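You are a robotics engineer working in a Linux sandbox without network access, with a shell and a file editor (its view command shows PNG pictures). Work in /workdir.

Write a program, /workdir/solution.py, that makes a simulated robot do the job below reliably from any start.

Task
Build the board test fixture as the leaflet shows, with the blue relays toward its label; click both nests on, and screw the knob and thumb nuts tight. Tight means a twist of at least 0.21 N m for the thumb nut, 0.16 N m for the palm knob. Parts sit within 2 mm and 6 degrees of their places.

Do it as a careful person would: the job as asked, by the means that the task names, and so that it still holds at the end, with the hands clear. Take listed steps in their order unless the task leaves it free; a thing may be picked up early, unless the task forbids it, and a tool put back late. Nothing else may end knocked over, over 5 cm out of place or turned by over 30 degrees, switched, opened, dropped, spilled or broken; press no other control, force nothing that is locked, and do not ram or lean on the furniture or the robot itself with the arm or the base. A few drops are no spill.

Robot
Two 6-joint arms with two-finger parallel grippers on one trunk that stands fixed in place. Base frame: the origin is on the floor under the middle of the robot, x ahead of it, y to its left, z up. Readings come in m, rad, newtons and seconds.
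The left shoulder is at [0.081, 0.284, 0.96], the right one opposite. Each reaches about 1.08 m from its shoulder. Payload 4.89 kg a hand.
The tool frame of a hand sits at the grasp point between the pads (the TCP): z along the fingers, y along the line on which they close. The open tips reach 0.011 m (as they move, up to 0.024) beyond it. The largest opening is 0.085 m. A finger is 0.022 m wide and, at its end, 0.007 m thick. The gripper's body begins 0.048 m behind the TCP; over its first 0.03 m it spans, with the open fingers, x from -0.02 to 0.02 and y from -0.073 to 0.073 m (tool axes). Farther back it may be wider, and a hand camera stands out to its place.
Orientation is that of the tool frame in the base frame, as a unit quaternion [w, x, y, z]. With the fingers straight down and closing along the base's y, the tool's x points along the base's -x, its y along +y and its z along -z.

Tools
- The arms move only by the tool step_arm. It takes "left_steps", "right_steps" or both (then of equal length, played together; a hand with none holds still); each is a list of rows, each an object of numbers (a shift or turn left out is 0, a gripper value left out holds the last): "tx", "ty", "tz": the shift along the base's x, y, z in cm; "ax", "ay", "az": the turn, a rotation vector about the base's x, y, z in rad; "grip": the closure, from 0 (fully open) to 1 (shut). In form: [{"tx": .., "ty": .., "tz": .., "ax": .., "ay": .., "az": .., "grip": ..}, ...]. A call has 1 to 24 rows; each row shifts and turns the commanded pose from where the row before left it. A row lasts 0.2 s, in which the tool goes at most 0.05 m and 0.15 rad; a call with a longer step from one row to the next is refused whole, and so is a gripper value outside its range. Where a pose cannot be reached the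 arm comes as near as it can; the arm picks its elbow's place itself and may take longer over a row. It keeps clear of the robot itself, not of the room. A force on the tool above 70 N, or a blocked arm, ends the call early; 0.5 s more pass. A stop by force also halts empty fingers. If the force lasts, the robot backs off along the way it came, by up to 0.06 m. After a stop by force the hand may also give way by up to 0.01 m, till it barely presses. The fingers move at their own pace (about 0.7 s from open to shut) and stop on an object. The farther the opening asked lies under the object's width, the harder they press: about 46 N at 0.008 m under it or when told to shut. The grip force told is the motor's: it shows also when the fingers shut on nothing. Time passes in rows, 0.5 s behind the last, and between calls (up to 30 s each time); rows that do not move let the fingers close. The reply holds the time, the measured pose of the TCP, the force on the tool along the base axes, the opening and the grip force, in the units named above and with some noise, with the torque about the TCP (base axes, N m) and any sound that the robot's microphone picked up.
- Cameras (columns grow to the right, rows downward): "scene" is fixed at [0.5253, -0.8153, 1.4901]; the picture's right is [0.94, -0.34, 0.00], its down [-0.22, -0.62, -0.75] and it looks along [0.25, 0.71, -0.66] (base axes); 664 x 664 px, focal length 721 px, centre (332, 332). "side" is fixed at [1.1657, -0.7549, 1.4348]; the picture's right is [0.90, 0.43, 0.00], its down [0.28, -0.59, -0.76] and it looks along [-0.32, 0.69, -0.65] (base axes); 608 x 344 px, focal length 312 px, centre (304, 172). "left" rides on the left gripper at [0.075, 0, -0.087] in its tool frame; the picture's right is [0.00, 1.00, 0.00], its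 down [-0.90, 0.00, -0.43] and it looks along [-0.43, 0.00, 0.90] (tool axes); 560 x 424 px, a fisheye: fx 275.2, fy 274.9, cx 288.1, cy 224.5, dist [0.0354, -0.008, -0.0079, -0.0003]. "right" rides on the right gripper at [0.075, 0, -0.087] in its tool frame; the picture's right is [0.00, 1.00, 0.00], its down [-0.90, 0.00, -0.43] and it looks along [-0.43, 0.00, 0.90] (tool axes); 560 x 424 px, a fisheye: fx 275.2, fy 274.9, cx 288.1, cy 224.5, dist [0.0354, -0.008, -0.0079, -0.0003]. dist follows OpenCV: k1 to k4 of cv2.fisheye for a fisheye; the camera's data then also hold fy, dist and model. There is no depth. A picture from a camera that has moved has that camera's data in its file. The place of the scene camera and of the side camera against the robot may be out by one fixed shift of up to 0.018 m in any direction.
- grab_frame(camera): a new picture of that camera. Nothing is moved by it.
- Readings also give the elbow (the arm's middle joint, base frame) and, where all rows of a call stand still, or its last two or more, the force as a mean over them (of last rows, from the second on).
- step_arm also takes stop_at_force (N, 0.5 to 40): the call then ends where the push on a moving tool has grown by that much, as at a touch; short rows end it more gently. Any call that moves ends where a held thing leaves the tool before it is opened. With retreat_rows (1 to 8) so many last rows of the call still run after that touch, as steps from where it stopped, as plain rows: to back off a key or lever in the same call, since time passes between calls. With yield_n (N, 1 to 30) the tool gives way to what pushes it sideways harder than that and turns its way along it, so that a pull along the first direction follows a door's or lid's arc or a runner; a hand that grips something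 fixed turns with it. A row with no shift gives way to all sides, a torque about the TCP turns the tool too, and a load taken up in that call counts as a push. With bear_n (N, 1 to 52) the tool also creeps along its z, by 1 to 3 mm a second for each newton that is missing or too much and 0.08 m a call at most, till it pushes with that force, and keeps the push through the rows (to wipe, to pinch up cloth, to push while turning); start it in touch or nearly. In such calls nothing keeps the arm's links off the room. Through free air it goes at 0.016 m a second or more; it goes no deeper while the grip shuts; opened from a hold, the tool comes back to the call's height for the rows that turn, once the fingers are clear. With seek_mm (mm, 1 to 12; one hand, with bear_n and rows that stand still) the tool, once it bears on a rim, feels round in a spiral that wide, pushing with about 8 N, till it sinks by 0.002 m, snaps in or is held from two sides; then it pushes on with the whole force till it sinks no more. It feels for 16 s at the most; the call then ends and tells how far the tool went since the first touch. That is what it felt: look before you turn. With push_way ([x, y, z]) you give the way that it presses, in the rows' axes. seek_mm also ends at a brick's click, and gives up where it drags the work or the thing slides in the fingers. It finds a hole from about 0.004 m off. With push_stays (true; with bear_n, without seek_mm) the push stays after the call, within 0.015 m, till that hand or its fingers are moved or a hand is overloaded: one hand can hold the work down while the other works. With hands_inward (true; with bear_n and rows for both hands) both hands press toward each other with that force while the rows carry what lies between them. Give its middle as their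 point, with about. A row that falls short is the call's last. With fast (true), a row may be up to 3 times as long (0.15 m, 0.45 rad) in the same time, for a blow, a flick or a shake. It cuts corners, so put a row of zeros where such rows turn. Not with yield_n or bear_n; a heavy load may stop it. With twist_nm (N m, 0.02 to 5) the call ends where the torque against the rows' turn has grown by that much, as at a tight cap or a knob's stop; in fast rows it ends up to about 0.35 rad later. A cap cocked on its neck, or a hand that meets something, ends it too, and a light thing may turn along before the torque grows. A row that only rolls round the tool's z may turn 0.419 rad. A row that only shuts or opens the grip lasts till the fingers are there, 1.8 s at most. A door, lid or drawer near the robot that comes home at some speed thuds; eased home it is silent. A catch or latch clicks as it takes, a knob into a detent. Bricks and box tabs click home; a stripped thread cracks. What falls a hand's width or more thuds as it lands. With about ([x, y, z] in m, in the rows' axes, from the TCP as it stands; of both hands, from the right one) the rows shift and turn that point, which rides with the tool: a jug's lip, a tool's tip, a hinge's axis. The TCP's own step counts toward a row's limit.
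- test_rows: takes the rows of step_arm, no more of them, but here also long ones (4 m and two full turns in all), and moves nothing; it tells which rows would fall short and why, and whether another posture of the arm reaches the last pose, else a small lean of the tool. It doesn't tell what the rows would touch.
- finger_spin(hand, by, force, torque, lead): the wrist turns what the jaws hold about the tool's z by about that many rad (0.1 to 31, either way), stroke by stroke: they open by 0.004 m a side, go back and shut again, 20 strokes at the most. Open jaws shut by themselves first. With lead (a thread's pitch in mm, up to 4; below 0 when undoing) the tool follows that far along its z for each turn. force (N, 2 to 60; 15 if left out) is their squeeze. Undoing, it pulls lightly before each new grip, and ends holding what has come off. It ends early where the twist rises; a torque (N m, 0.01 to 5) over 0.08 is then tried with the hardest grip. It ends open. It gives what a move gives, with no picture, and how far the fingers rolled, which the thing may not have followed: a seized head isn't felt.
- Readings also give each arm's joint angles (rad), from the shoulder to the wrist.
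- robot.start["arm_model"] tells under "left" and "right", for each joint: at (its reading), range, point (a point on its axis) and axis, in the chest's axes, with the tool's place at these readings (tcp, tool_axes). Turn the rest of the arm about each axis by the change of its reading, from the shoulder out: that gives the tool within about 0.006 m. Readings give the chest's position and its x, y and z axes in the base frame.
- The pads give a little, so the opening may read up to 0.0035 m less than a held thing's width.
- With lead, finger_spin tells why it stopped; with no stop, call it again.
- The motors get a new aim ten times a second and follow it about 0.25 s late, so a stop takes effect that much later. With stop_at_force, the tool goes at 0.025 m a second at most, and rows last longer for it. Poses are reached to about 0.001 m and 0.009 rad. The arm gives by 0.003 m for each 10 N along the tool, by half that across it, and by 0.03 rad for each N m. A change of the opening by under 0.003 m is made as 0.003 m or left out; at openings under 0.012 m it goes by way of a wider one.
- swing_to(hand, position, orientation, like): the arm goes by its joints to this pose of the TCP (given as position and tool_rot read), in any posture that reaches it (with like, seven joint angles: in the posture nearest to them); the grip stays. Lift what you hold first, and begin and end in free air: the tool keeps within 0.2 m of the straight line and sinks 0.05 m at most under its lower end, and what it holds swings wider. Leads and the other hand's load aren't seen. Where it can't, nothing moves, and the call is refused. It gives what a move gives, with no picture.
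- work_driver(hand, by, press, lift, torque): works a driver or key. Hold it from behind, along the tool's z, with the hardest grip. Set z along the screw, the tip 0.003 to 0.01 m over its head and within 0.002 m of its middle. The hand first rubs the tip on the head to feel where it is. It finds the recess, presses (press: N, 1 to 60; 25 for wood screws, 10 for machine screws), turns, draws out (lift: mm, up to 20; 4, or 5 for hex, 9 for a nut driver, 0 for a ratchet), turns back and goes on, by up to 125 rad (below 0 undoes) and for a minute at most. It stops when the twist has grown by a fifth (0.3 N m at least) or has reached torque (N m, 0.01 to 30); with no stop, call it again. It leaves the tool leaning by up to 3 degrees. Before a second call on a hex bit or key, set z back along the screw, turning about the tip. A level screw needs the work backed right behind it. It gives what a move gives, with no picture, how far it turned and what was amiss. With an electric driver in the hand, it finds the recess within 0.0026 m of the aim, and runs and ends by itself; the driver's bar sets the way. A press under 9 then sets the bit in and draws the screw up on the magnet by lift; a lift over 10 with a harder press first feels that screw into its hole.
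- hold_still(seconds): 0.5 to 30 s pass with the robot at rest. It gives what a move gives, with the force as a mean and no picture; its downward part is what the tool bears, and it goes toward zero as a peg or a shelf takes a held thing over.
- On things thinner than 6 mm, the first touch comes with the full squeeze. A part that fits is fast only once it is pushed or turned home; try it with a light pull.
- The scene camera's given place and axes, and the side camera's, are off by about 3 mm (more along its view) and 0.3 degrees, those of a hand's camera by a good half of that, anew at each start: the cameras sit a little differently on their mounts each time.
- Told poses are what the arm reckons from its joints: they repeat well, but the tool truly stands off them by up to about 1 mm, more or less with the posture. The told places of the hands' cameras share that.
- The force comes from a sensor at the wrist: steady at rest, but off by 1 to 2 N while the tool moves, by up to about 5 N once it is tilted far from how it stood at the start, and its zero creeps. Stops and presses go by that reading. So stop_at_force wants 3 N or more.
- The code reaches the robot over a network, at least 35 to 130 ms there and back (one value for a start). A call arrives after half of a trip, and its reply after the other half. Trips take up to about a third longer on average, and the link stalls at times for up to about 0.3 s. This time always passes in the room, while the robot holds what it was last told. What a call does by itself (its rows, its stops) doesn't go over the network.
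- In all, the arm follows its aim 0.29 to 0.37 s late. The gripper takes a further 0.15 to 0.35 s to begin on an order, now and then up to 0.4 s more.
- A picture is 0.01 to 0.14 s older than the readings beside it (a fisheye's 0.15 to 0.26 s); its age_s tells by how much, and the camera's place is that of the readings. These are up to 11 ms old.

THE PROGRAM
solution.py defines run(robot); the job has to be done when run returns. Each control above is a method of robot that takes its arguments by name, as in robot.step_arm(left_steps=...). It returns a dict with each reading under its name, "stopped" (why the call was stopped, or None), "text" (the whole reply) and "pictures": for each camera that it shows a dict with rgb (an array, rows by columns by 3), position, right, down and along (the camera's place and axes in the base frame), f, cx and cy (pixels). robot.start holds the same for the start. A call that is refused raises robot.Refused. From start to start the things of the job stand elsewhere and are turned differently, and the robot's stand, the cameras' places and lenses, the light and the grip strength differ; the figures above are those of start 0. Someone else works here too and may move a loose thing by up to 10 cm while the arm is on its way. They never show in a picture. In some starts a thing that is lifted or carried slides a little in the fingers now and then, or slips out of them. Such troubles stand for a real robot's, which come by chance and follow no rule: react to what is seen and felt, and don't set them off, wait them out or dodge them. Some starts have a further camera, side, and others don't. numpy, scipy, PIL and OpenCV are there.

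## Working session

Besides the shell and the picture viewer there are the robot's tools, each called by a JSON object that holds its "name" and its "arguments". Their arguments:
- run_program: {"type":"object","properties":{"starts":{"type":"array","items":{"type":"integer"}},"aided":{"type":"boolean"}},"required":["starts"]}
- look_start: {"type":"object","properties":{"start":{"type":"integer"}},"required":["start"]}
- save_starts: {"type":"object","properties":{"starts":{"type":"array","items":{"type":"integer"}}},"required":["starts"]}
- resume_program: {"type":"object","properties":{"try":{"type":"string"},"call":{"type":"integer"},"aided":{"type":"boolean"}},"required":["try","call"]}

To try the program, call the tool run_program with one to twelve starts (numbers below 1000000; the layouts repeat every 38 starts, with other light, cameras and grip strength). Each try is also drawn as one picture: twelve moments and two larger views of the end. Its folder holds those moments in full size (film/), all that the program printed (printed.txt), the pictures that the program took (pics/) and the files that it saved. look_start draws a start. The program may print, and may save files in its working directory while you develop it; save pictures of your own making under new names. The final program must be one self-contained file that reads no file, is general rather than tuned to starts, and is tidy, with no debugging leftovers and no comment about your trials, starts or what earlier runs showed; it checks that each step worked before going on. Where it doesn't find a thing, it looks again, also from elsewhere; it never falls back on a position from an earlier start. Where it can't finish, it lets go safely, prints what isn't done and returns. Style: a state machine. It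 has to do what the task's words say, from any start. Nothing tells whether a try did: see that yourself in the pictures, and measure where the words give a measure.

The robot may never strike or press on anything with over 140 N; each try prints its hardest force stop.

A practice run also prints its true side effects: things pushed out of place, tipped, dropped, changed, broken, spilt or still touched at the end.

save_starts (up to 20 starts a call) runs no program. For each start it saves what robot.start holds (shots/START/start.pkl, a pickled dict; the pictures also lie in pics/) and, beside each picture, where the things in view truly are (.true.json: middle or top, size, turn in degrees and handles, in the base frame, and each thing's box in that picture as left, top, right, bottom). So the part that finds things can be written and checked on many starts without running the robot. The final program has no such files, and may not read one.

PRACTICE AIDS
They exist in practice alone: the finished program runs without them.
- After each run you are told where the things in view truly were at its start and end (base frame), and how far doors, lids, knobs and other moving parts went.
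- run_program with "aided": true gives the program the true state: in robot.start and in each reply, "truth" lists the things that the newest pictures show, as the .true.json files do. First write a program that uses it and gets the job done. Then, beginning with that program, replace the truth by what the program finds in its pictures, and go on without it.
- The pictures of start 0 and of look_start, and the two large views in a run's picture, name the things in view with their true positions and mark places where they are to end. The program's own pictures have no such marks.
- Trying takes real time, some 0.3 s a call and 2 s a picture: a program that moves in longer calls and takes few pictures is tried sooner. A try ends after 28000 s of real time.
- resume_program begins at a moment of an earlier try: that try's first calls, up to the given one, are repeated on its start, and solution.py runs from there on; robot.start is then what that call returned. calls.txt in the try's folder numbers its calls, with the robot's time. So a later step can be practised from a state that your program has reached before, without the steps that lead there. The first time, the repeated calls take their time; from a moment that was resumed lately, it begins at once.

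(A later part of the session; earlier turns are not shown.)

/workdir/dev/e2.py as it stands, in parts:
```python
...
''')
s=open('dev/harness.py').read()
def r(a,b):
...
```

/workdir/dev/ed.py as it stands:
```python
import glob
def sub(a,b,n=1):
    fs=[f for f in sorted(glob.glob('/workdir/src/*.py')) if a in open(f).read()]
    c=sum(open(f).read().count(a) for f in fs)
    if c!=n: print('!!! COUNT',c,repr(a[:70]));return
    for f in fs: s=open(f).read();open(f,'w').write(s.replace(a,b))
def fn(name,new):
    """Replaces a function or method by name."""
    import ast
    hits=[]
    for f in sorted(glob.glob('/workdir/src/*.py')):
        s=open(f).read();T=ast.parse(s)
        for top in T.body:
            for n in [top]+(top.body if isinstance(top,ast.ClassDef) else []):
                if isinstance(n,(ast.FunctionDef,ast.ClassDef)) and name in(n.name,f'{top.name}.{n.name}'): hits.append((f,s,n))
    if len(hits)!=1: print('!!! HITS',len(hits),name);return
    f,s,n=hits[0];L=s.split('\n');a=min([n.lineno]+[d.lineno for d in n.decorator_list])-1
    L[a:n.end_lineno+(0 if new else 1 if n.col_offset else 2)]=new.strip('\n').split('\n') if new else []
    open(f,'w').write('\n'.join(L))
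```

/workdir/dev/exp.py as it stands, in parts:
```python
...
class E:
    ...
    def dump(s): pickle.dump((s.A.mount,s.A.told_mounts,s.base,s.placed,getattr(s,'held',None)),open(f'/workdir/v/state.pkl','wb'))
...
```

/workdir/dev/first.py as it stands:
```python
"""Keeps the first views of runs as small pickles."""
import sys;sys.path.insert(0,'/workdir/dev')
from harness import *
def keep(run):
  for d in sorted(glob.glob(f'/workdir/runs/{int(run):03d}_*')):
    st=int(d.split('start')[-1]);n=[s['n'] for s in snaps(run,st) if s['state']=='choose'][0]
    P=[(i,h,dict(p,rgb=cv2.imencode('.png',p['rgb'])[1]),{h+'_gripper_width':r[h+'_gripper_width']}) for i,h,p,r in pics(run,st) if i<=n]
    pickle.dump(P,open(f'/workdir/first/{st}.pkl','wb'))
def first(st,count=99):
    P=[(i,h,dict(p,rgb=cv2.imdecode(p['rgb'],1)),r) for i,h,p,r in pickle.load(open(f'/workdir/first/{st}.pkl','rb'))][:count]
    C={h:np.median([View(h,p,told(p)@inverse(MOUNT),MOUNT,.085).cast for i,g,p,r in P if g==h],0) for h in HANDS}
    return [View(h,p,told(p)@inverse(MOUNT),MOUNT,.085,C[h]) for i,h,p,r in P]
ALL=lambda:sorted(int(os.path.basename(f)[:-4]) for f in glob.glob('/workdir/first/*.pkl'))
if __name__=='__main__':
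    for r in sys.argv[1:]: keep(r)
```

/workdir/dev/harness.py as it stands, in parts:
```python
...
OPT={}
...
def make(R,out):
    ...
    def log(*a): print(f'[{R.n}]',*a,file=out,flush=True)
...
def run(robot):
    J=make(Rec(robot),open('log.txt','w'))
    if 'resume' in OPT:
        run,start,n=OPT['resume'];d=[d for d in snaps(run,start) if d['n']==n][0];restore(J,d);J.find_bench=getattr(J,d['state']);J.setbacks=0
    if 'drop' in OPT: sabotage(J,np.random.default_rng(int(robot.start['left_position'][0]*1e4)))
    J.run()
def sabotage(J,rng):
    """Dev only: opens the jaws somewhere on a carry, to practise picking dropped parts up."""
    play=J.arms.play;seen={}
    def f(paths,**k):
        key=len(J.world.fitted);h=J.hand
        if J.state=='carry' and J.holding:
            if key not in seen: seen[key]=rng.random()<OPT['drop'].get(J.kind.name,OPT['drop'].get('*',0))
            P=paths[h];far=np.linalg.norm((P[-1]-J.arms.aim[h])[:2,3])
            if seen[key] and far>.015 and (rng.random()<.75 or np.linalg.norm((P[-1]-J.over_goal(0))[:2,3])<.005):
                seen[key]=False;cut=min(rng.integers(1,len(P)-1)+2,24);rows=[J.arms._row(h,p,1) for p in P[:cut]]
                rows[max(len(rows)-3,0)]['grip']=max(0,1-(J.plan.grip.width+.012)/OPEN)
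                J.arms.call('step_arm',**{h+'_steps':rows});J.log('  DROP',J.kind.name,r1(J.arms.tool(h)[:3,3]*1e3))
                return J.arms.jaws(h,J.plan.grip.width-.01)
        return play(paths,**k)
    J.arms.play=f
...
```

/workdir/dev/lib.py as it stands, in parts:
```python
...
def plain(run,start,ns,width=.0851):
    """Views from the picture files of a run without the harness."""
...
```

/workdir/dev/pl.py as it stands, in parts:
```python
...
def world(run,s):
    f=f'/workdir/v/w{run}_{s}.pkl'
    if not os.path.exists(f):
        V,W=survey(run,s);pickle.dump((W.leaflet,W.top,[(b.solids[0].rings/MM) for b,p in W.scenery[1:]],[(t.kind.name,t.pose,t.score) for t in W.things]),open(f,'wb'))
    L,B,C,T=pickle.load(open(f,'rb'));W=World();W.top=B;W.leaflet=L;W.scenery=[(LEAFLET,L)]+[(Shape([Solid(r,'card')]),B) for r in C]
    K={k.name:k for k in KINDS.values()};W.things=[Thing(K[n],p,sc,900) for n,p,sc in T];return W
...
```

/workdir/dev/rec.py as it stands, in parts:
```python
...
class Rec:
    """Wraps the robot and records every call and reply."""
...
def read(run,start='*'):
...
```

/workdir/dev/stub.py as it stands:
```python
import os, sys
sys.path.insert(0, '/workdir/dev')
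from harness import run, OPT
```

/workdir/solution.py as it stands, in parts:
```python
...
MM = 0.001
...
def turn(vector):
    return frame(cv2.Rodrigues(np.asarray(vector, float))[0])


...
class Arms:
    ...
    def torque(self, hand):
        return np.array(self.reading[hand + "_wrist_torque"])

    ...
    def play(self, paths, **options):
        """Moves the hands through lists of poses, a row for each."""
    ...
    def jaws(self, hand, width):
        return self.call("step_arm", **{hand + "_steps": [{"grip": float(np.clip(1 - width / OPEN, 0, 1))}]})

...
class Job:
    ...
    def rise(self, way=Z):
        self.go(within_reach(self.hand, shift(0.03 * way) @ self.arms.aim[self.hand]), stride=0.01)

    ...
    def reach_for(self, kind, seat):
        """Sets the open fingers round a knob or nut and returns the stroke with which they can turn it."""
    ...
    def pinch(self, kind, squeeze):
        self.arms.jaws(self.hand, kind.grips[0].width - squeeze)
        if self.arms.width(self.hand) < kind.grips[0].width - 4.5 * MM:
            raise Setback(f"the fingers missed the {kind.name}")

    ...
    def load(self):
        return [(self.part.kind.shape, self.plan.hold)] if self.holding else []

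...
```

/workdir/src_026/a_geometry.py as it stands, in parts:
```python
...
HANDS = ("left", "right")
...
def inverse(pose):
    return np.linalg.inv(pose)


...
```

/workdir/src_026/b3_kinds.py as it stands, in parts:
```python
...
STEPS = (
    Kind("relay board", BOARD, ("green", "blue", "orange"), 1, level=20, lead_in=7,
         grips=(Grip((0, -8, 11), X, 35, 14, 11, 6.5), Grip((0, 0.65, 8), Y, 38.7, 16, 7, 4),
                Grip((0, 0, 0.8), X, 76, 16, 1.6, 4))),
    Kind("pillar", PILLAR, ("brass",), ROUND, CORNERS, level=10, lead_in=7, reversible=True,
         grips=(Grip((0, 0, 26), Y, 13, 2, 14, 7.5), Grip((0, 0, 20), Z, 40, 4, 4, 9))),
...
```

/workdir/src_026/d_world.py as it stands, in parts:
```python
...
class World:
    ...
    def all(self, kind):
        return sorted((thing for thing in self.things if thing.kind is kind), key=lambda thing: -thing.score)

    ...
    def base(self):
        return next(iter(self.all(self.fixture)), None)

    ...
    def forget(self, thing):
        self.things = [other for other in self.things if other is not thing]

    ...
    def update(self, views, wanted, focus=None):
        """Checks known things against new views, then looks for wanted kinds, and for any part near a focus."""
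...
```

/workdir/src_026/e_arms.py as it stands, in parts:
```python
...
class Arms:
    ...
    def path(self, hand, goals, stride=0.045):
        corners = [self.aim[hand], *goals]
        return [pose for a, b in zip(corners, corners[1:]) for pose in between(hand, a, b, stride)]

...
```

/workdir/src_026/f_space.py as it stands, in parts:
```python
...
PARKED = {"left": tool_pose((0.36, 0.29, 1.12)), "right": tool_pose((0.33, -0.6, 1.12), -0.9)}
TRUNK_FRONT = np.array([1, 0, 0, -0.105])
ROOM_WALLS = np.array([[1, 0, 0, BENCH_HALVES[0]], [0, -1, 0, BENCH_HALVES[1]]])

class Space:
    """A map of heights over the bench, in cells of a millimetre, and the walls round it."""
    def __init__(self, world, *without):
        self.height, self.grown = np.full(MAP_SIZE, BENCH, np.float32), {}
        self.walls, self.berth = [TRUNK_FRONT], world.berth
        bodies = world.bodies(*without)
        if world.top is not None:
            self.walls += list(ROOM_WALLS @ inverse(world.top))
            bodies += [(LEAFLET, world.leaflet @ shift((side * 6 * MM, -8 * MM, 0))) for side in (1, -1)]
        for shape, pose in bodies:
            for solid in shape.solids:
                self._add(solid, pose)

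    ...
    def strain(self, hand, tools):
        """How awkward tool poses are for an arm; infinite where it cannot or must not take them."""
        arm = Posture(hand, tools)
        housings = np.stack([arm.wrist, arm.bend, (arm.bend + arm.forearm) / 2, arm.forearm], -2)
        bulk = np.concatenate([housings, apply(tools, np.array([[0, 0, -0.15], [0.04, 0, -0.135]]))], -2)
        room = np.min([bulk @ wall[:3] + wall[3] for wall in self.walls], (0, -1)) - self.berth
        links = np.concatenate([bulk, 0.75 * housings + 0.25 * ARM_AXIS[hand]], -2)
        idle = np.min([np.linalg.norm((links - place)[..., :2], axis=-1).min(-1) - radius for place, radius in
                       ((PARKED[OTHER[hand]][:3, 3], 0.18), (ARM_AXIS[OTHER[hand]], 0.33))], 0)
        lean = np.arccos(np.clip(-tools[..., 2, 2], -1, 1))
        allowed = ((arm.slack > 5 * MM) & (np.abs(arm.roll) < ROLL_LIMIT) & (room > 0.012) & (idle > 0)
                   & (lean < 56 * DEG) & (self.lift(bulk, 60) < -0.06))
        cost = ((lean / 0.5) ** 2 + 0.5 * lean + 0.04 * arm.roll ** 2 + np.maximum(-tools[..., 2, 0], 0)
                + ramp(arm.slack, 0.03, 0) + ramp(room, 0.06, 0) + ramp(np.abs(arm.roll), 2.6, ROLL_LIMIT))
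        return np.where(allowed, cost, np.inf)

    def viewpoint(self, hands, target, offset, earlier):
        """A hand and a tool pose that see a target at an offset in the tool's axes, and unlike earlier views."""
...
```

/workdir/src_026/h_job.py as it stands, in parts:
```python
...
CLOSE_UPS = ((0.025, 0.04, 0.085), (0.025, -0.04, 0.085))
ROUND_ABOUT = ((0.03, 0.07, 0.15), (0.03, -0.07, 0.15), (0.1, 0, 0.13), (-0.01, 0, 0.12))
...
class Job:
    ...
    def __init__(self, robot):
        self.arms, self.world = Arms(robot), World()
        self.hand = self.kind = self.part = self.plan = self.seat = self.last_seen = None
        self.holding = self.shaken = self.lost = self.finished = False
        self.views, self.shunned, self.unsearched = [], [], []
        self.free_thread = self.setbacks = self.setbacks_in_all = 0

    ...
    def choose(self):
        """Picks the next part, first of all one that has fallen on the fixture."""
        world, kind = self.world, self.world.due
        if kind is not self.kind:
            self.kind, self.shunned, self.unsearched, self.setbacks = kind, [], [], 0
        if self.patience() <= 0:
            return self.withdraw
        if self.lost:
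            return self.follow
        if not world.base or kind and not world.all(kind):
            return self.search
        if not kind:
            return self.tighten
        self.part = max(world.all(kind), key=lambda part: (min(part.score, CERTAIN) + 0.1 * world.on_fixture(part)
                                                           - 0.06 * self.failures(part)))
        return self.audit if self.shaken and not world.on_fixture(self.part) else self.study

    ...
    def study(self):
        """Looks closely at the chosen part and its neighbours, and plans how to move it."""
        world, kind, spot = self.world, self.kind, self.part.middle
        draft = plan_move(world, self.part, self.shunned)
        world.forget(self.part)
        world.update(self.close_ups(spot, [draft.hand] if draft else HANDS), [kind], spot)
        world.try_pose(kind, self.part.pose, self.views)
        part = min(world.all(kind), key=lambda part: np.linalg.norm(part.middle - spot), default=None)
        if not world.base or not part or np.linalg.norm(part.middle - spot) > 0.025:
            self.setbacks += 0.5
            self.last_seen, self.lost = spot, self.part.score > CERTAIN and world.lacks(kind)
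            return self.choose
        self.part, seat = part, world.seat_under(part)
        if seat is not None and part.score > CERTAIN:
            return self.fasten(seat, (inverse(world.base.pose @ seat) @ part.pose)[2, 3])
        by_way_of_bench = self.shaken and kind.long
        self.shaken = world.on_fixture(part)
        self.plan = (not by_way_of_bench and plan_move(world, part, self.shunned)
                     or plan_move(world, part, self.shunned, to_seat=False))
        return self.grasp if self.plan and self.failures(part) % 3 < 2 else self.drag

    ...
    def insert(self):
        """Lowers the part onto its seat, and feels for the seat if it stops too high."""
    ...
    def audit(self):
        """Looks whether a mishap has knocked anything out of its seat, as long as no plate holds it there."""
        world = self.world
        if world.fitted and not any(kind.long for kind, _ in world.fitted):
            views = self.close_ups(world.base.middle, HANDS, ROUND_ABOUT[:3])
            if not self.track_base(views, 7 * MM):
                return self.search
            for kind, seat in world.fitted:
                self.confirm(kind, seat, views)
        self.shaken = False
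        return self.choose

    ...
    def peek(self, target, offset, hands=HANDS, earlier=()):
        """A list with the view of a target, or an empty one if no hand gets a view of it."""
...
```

View /workdir/v/a.png

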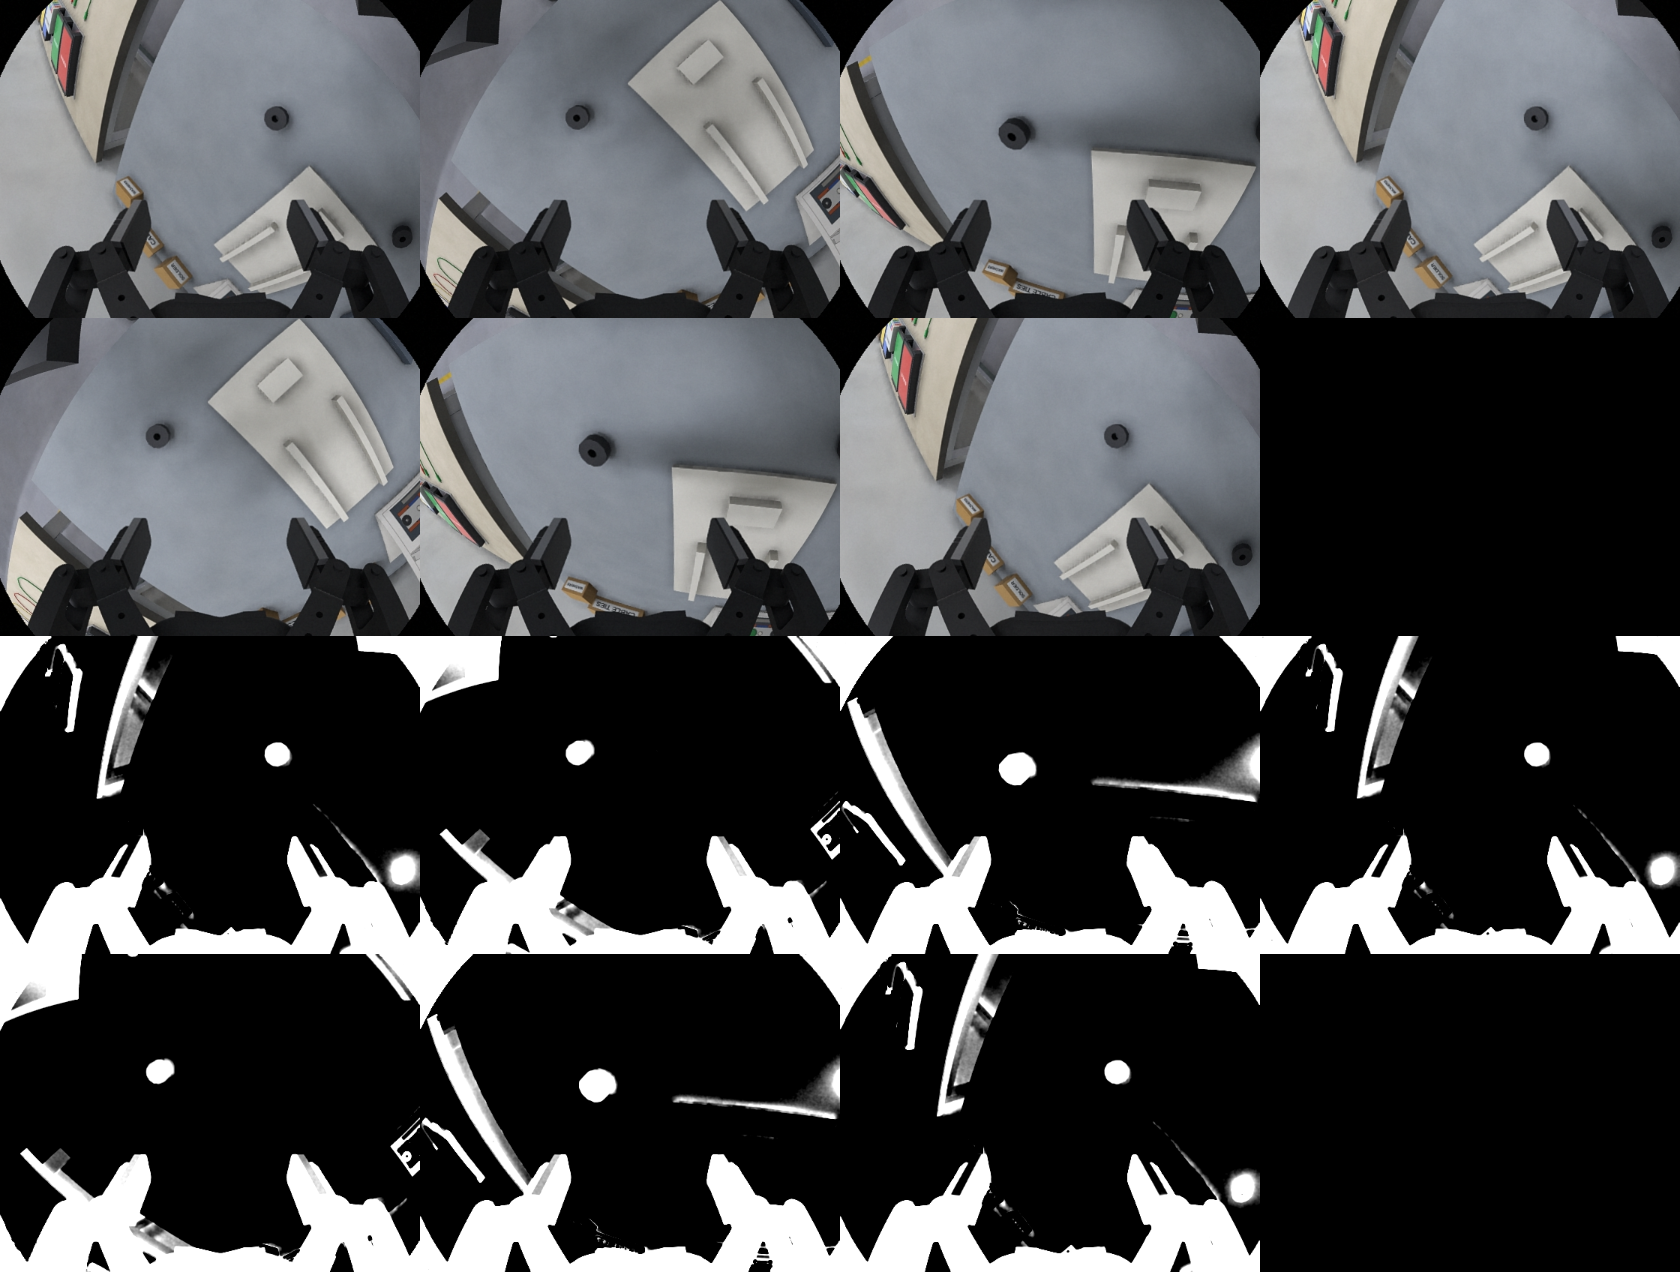

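```bash
cd /workdir && python3 - <<'E'
import sys;sys.path.insert(0,'/workdir/dev')
from lib import *
import os
for run in (25,26):
  for d in sorted(glob.glob(f'/workdir/runs/{run:03d}_*')):
    st=int(d.split('start')[-1]);V=plain(run,st,range(1,34))[:14]
    pickle.dump([(v.n,v.hand,dict(v.picture,rgb=cv2.imencode('.png',v.picture['rgb'])[1]),{}) for v in V],open(f'/workdir/first/{st}.pkl','wb'))
from first import ALL
print(sorted({s%38 for s in ALL()}))
from pl import world
W=world(0,134);S=Space(W)
for t in W.all(STEPS[-1]): print(t.middle,[S.viewpoint(HANDS,t.middle,o,[]) is not None for o in CLOSE_UPS])
E
cat > /tmp/e.py <<'E'
import sys;sys.path.insert(0,'/workdir/dev')
from ed import *
sub('''TRUNK_FRONT = np.array([1, 0, 0, -0.105])
''','''TRUNK_FRONT, TRUNK_HALF_WIDTH = 0.105, 0.48
''')
sub('''        self.walls, self.berth = [TRUNK_FRONT], world.berth
''','''        self.walls, self.berth = [], world.berth
''')
sub('self.walls += list(ROOM_WALLS @ inverse(world.top))','self.walls = ROOM_WALLS @ inverse(world.top)')
sub('''        room = np.min([bulk @ wall[:3] + wall[3] for wall in self.walls], (0, -1)) - self.berth
''','''        from_trunk = np.maximum(bulk[..., 0] - TRUNK_FRONT, np.abs(bulk[..., 1]) - TRUNK_HALF_WIDTH)
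        room = np.min([from_trunk, *(bulk @ wall[:3] + wall[3] for wall in self.walls)], (0, -1)) - self.berth
''')
fn('Job.close_ups','''
    def close_ups(self, spot, hands, first=0, count=2):
        """Some views of a spot, from the first viewpoints that can be reached."""
        self.views = []
        for offset in np.roll(CLOSE_UPS + ROUND_ABOUT, -first, axis=0):
            if len(self.views) < count:
                self.views += self.peek(spot, offset, hands, self.views)
        return self.views
''')
sub('self.close_ups(world.base.middle, HANDS, ROUND_ABOUT[:3])','self.close_ups(world.base.middle, HANDS, first=len(CLOSE_UPS), count=3)')
sub('''        world.forget(self.part)
        world.update(self.close_ups(spot, [draft.hand] if draft else HANDS), [kind], spot)
''','''        world.forget(self.part)
        misses = sum(np.linalg.norm(missed - spot) < 0.025 for missed in self.missed)
        world.update(self.close_ups(spot, [draft.hand] if draft else HANDS, first=misses), [kind], spot)
''')
sub('''            self.setbacks += 0.5
            self.last_seen, self.lost = spot,''','''            self.setbacks += 0.5
            self.missed.append(spot)
            self.last_seen, self.lost = spot,''')
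sub('self.views, self.shunned, self.unsearched = [], [], []','self.views, self.shunned, self.missed, self.unsearched = [], [], [], []')
sub('self.kind, self.shunned, self.unsearched, self.setbacks = kind, [], [], 0','self.kind, self.shunned, self.missed, self.unsearched, self.setbacks = kind, [], [], [], 0')
E
python3 /tmp/e.py
python3 - <<'E'
import sys;sys.path.insert(0,'/workdir/dev')
from pl import *
W=world(0,134);S=Space(W)
for t in W.all(STEPS[-1]): print(t.middle,[S.viewpoint(HANDS,t.middle,o,[]) is not None for o in CLOSE_UPS])
E
(python3 dev/pl.py 0:134 0:149 0:139 0:116 0:113 > /tmp/a.txt 2>&1 &  python3 dev/pl.py 0:97 0:99 0:93 0:90 0:121 > /tmp/b.txt 2>&1; wait; cat /tmp/a.txt /tmp/b.txt)
```

```text
[0, 1, 2, 3, 4, 5, 6, 7, 10, 11, 12, 13, 14, 15, 16, 17, 18, 19, 20, 21, 22, 23, 24, 25, 26, 27, 28, 29, 30, 31, 32, 33, 34, 35, 36, 37]
[ 0.28 -0.65  0.75] [False, True]
[ 0.28 -0.65  0.75] [True, True]
0:134 20s block r c3.5 16/16 g6/6 | block r c3.1 10/10 g6/3
0:149 15s pillar l c8.1 52/37 g6/6 | block l c5.3 22/29 g6/4 | nest l c3.9 22/22 g6/6 | pin l c3.3 16/16 g6/6 | nut r c3.7 22/22 g6/6 stroke ('l', 14, 10)
0:139 10s pillar r c5.4 30/30 g6/6 | plate r c4.1 6/5 g6/6 | block l c3.1 10/10 g6/6 | block r c8.0 8/0 g6/6 | pin r c5.2 30/30 g6/6 | knob r c3.0 22/22 g6/6 stroke ('r', 42, 0) | nut r c1.0 10/10 g6/6 stroke ('l', 21, 5)
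0:116 8s pillar l c6.8 30/34 g6/6
0:113 8s 
0:97 19s nest l c5.3 6/5 g6/6 | sleeve r c3.2 22/22 g6/6 | pin l c3.5 16/16 g6/6
0:99 15s block r c2.8 10/10 g6/6 | pin r c5.1 30/30 g6/6
0:93 12s 
0:90 12s pillar l c6.7 45/30 g6/6
0:121 10s pillar l c3.8 22/22 g6/4 | pin l c2.5 16/16 g6/6
```

```bash
cd /workdir && python3 - <<'E'
s=open('dev/harness.py').read()
s=s.replace('''    J=make(Rec(robot),open('log.txt','w'))
''','''    for st,o in OPT.get('special',{}).items():
        f=glob.glob(f'/workdir/runs/*_start{st}/*/000_scene.json')[0]
        if np.allclose(json.load(open(f))['position'],robot.start['pictures']['scene']['position'],atol=1e-5): OPT.clear();OPT.update(o);break
    J=make(Rec(robot),open('log.txt','w'));J.log(os.getcwd()[-14:],list(OPT))
''').replace('''    J.run()
def sabotage''','''    J.run()
    if OPT.get('probe') and J.finished:
        for kind,seat in J.world.fitted[-3:]:
            S=J.reach_for(kind,seat);A=J.arms;h=J.hand;m=len(S)//2
            A.play({h:[*S[1:m+1],S[m]]});idle=A.torque(h)[2];J.pinch(kind,10*MM);T=[A.torque(h)[2]-idle]
            for k in range(1,15):
                A.play({h:[S[m]@turn(-Z*.045*k)]*2});T.append(A.torque(h)[2]-idle)
            J.log('PROBE',kind.name,np.round(T,2).tolist());A.jaws(h,kind.grips[0].width+9*MM);J.rise()
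def sabotage''')
open('dev/harness.py','w').write(s)
E
cp dev/stub.py solution.py; cat >> solution.py <<'E'
OPT.update(quick=True, drop={'*': 0.3}, special={116: dict(probe=True), 121: dict(probe=True)})
E
ls runs/026_start116/keep | head -8
```

```text
000_left.json
000_left.png
000_right.json
000_right.png
000_scene.json
000_scene.png
000_side.json
000_side.png
```

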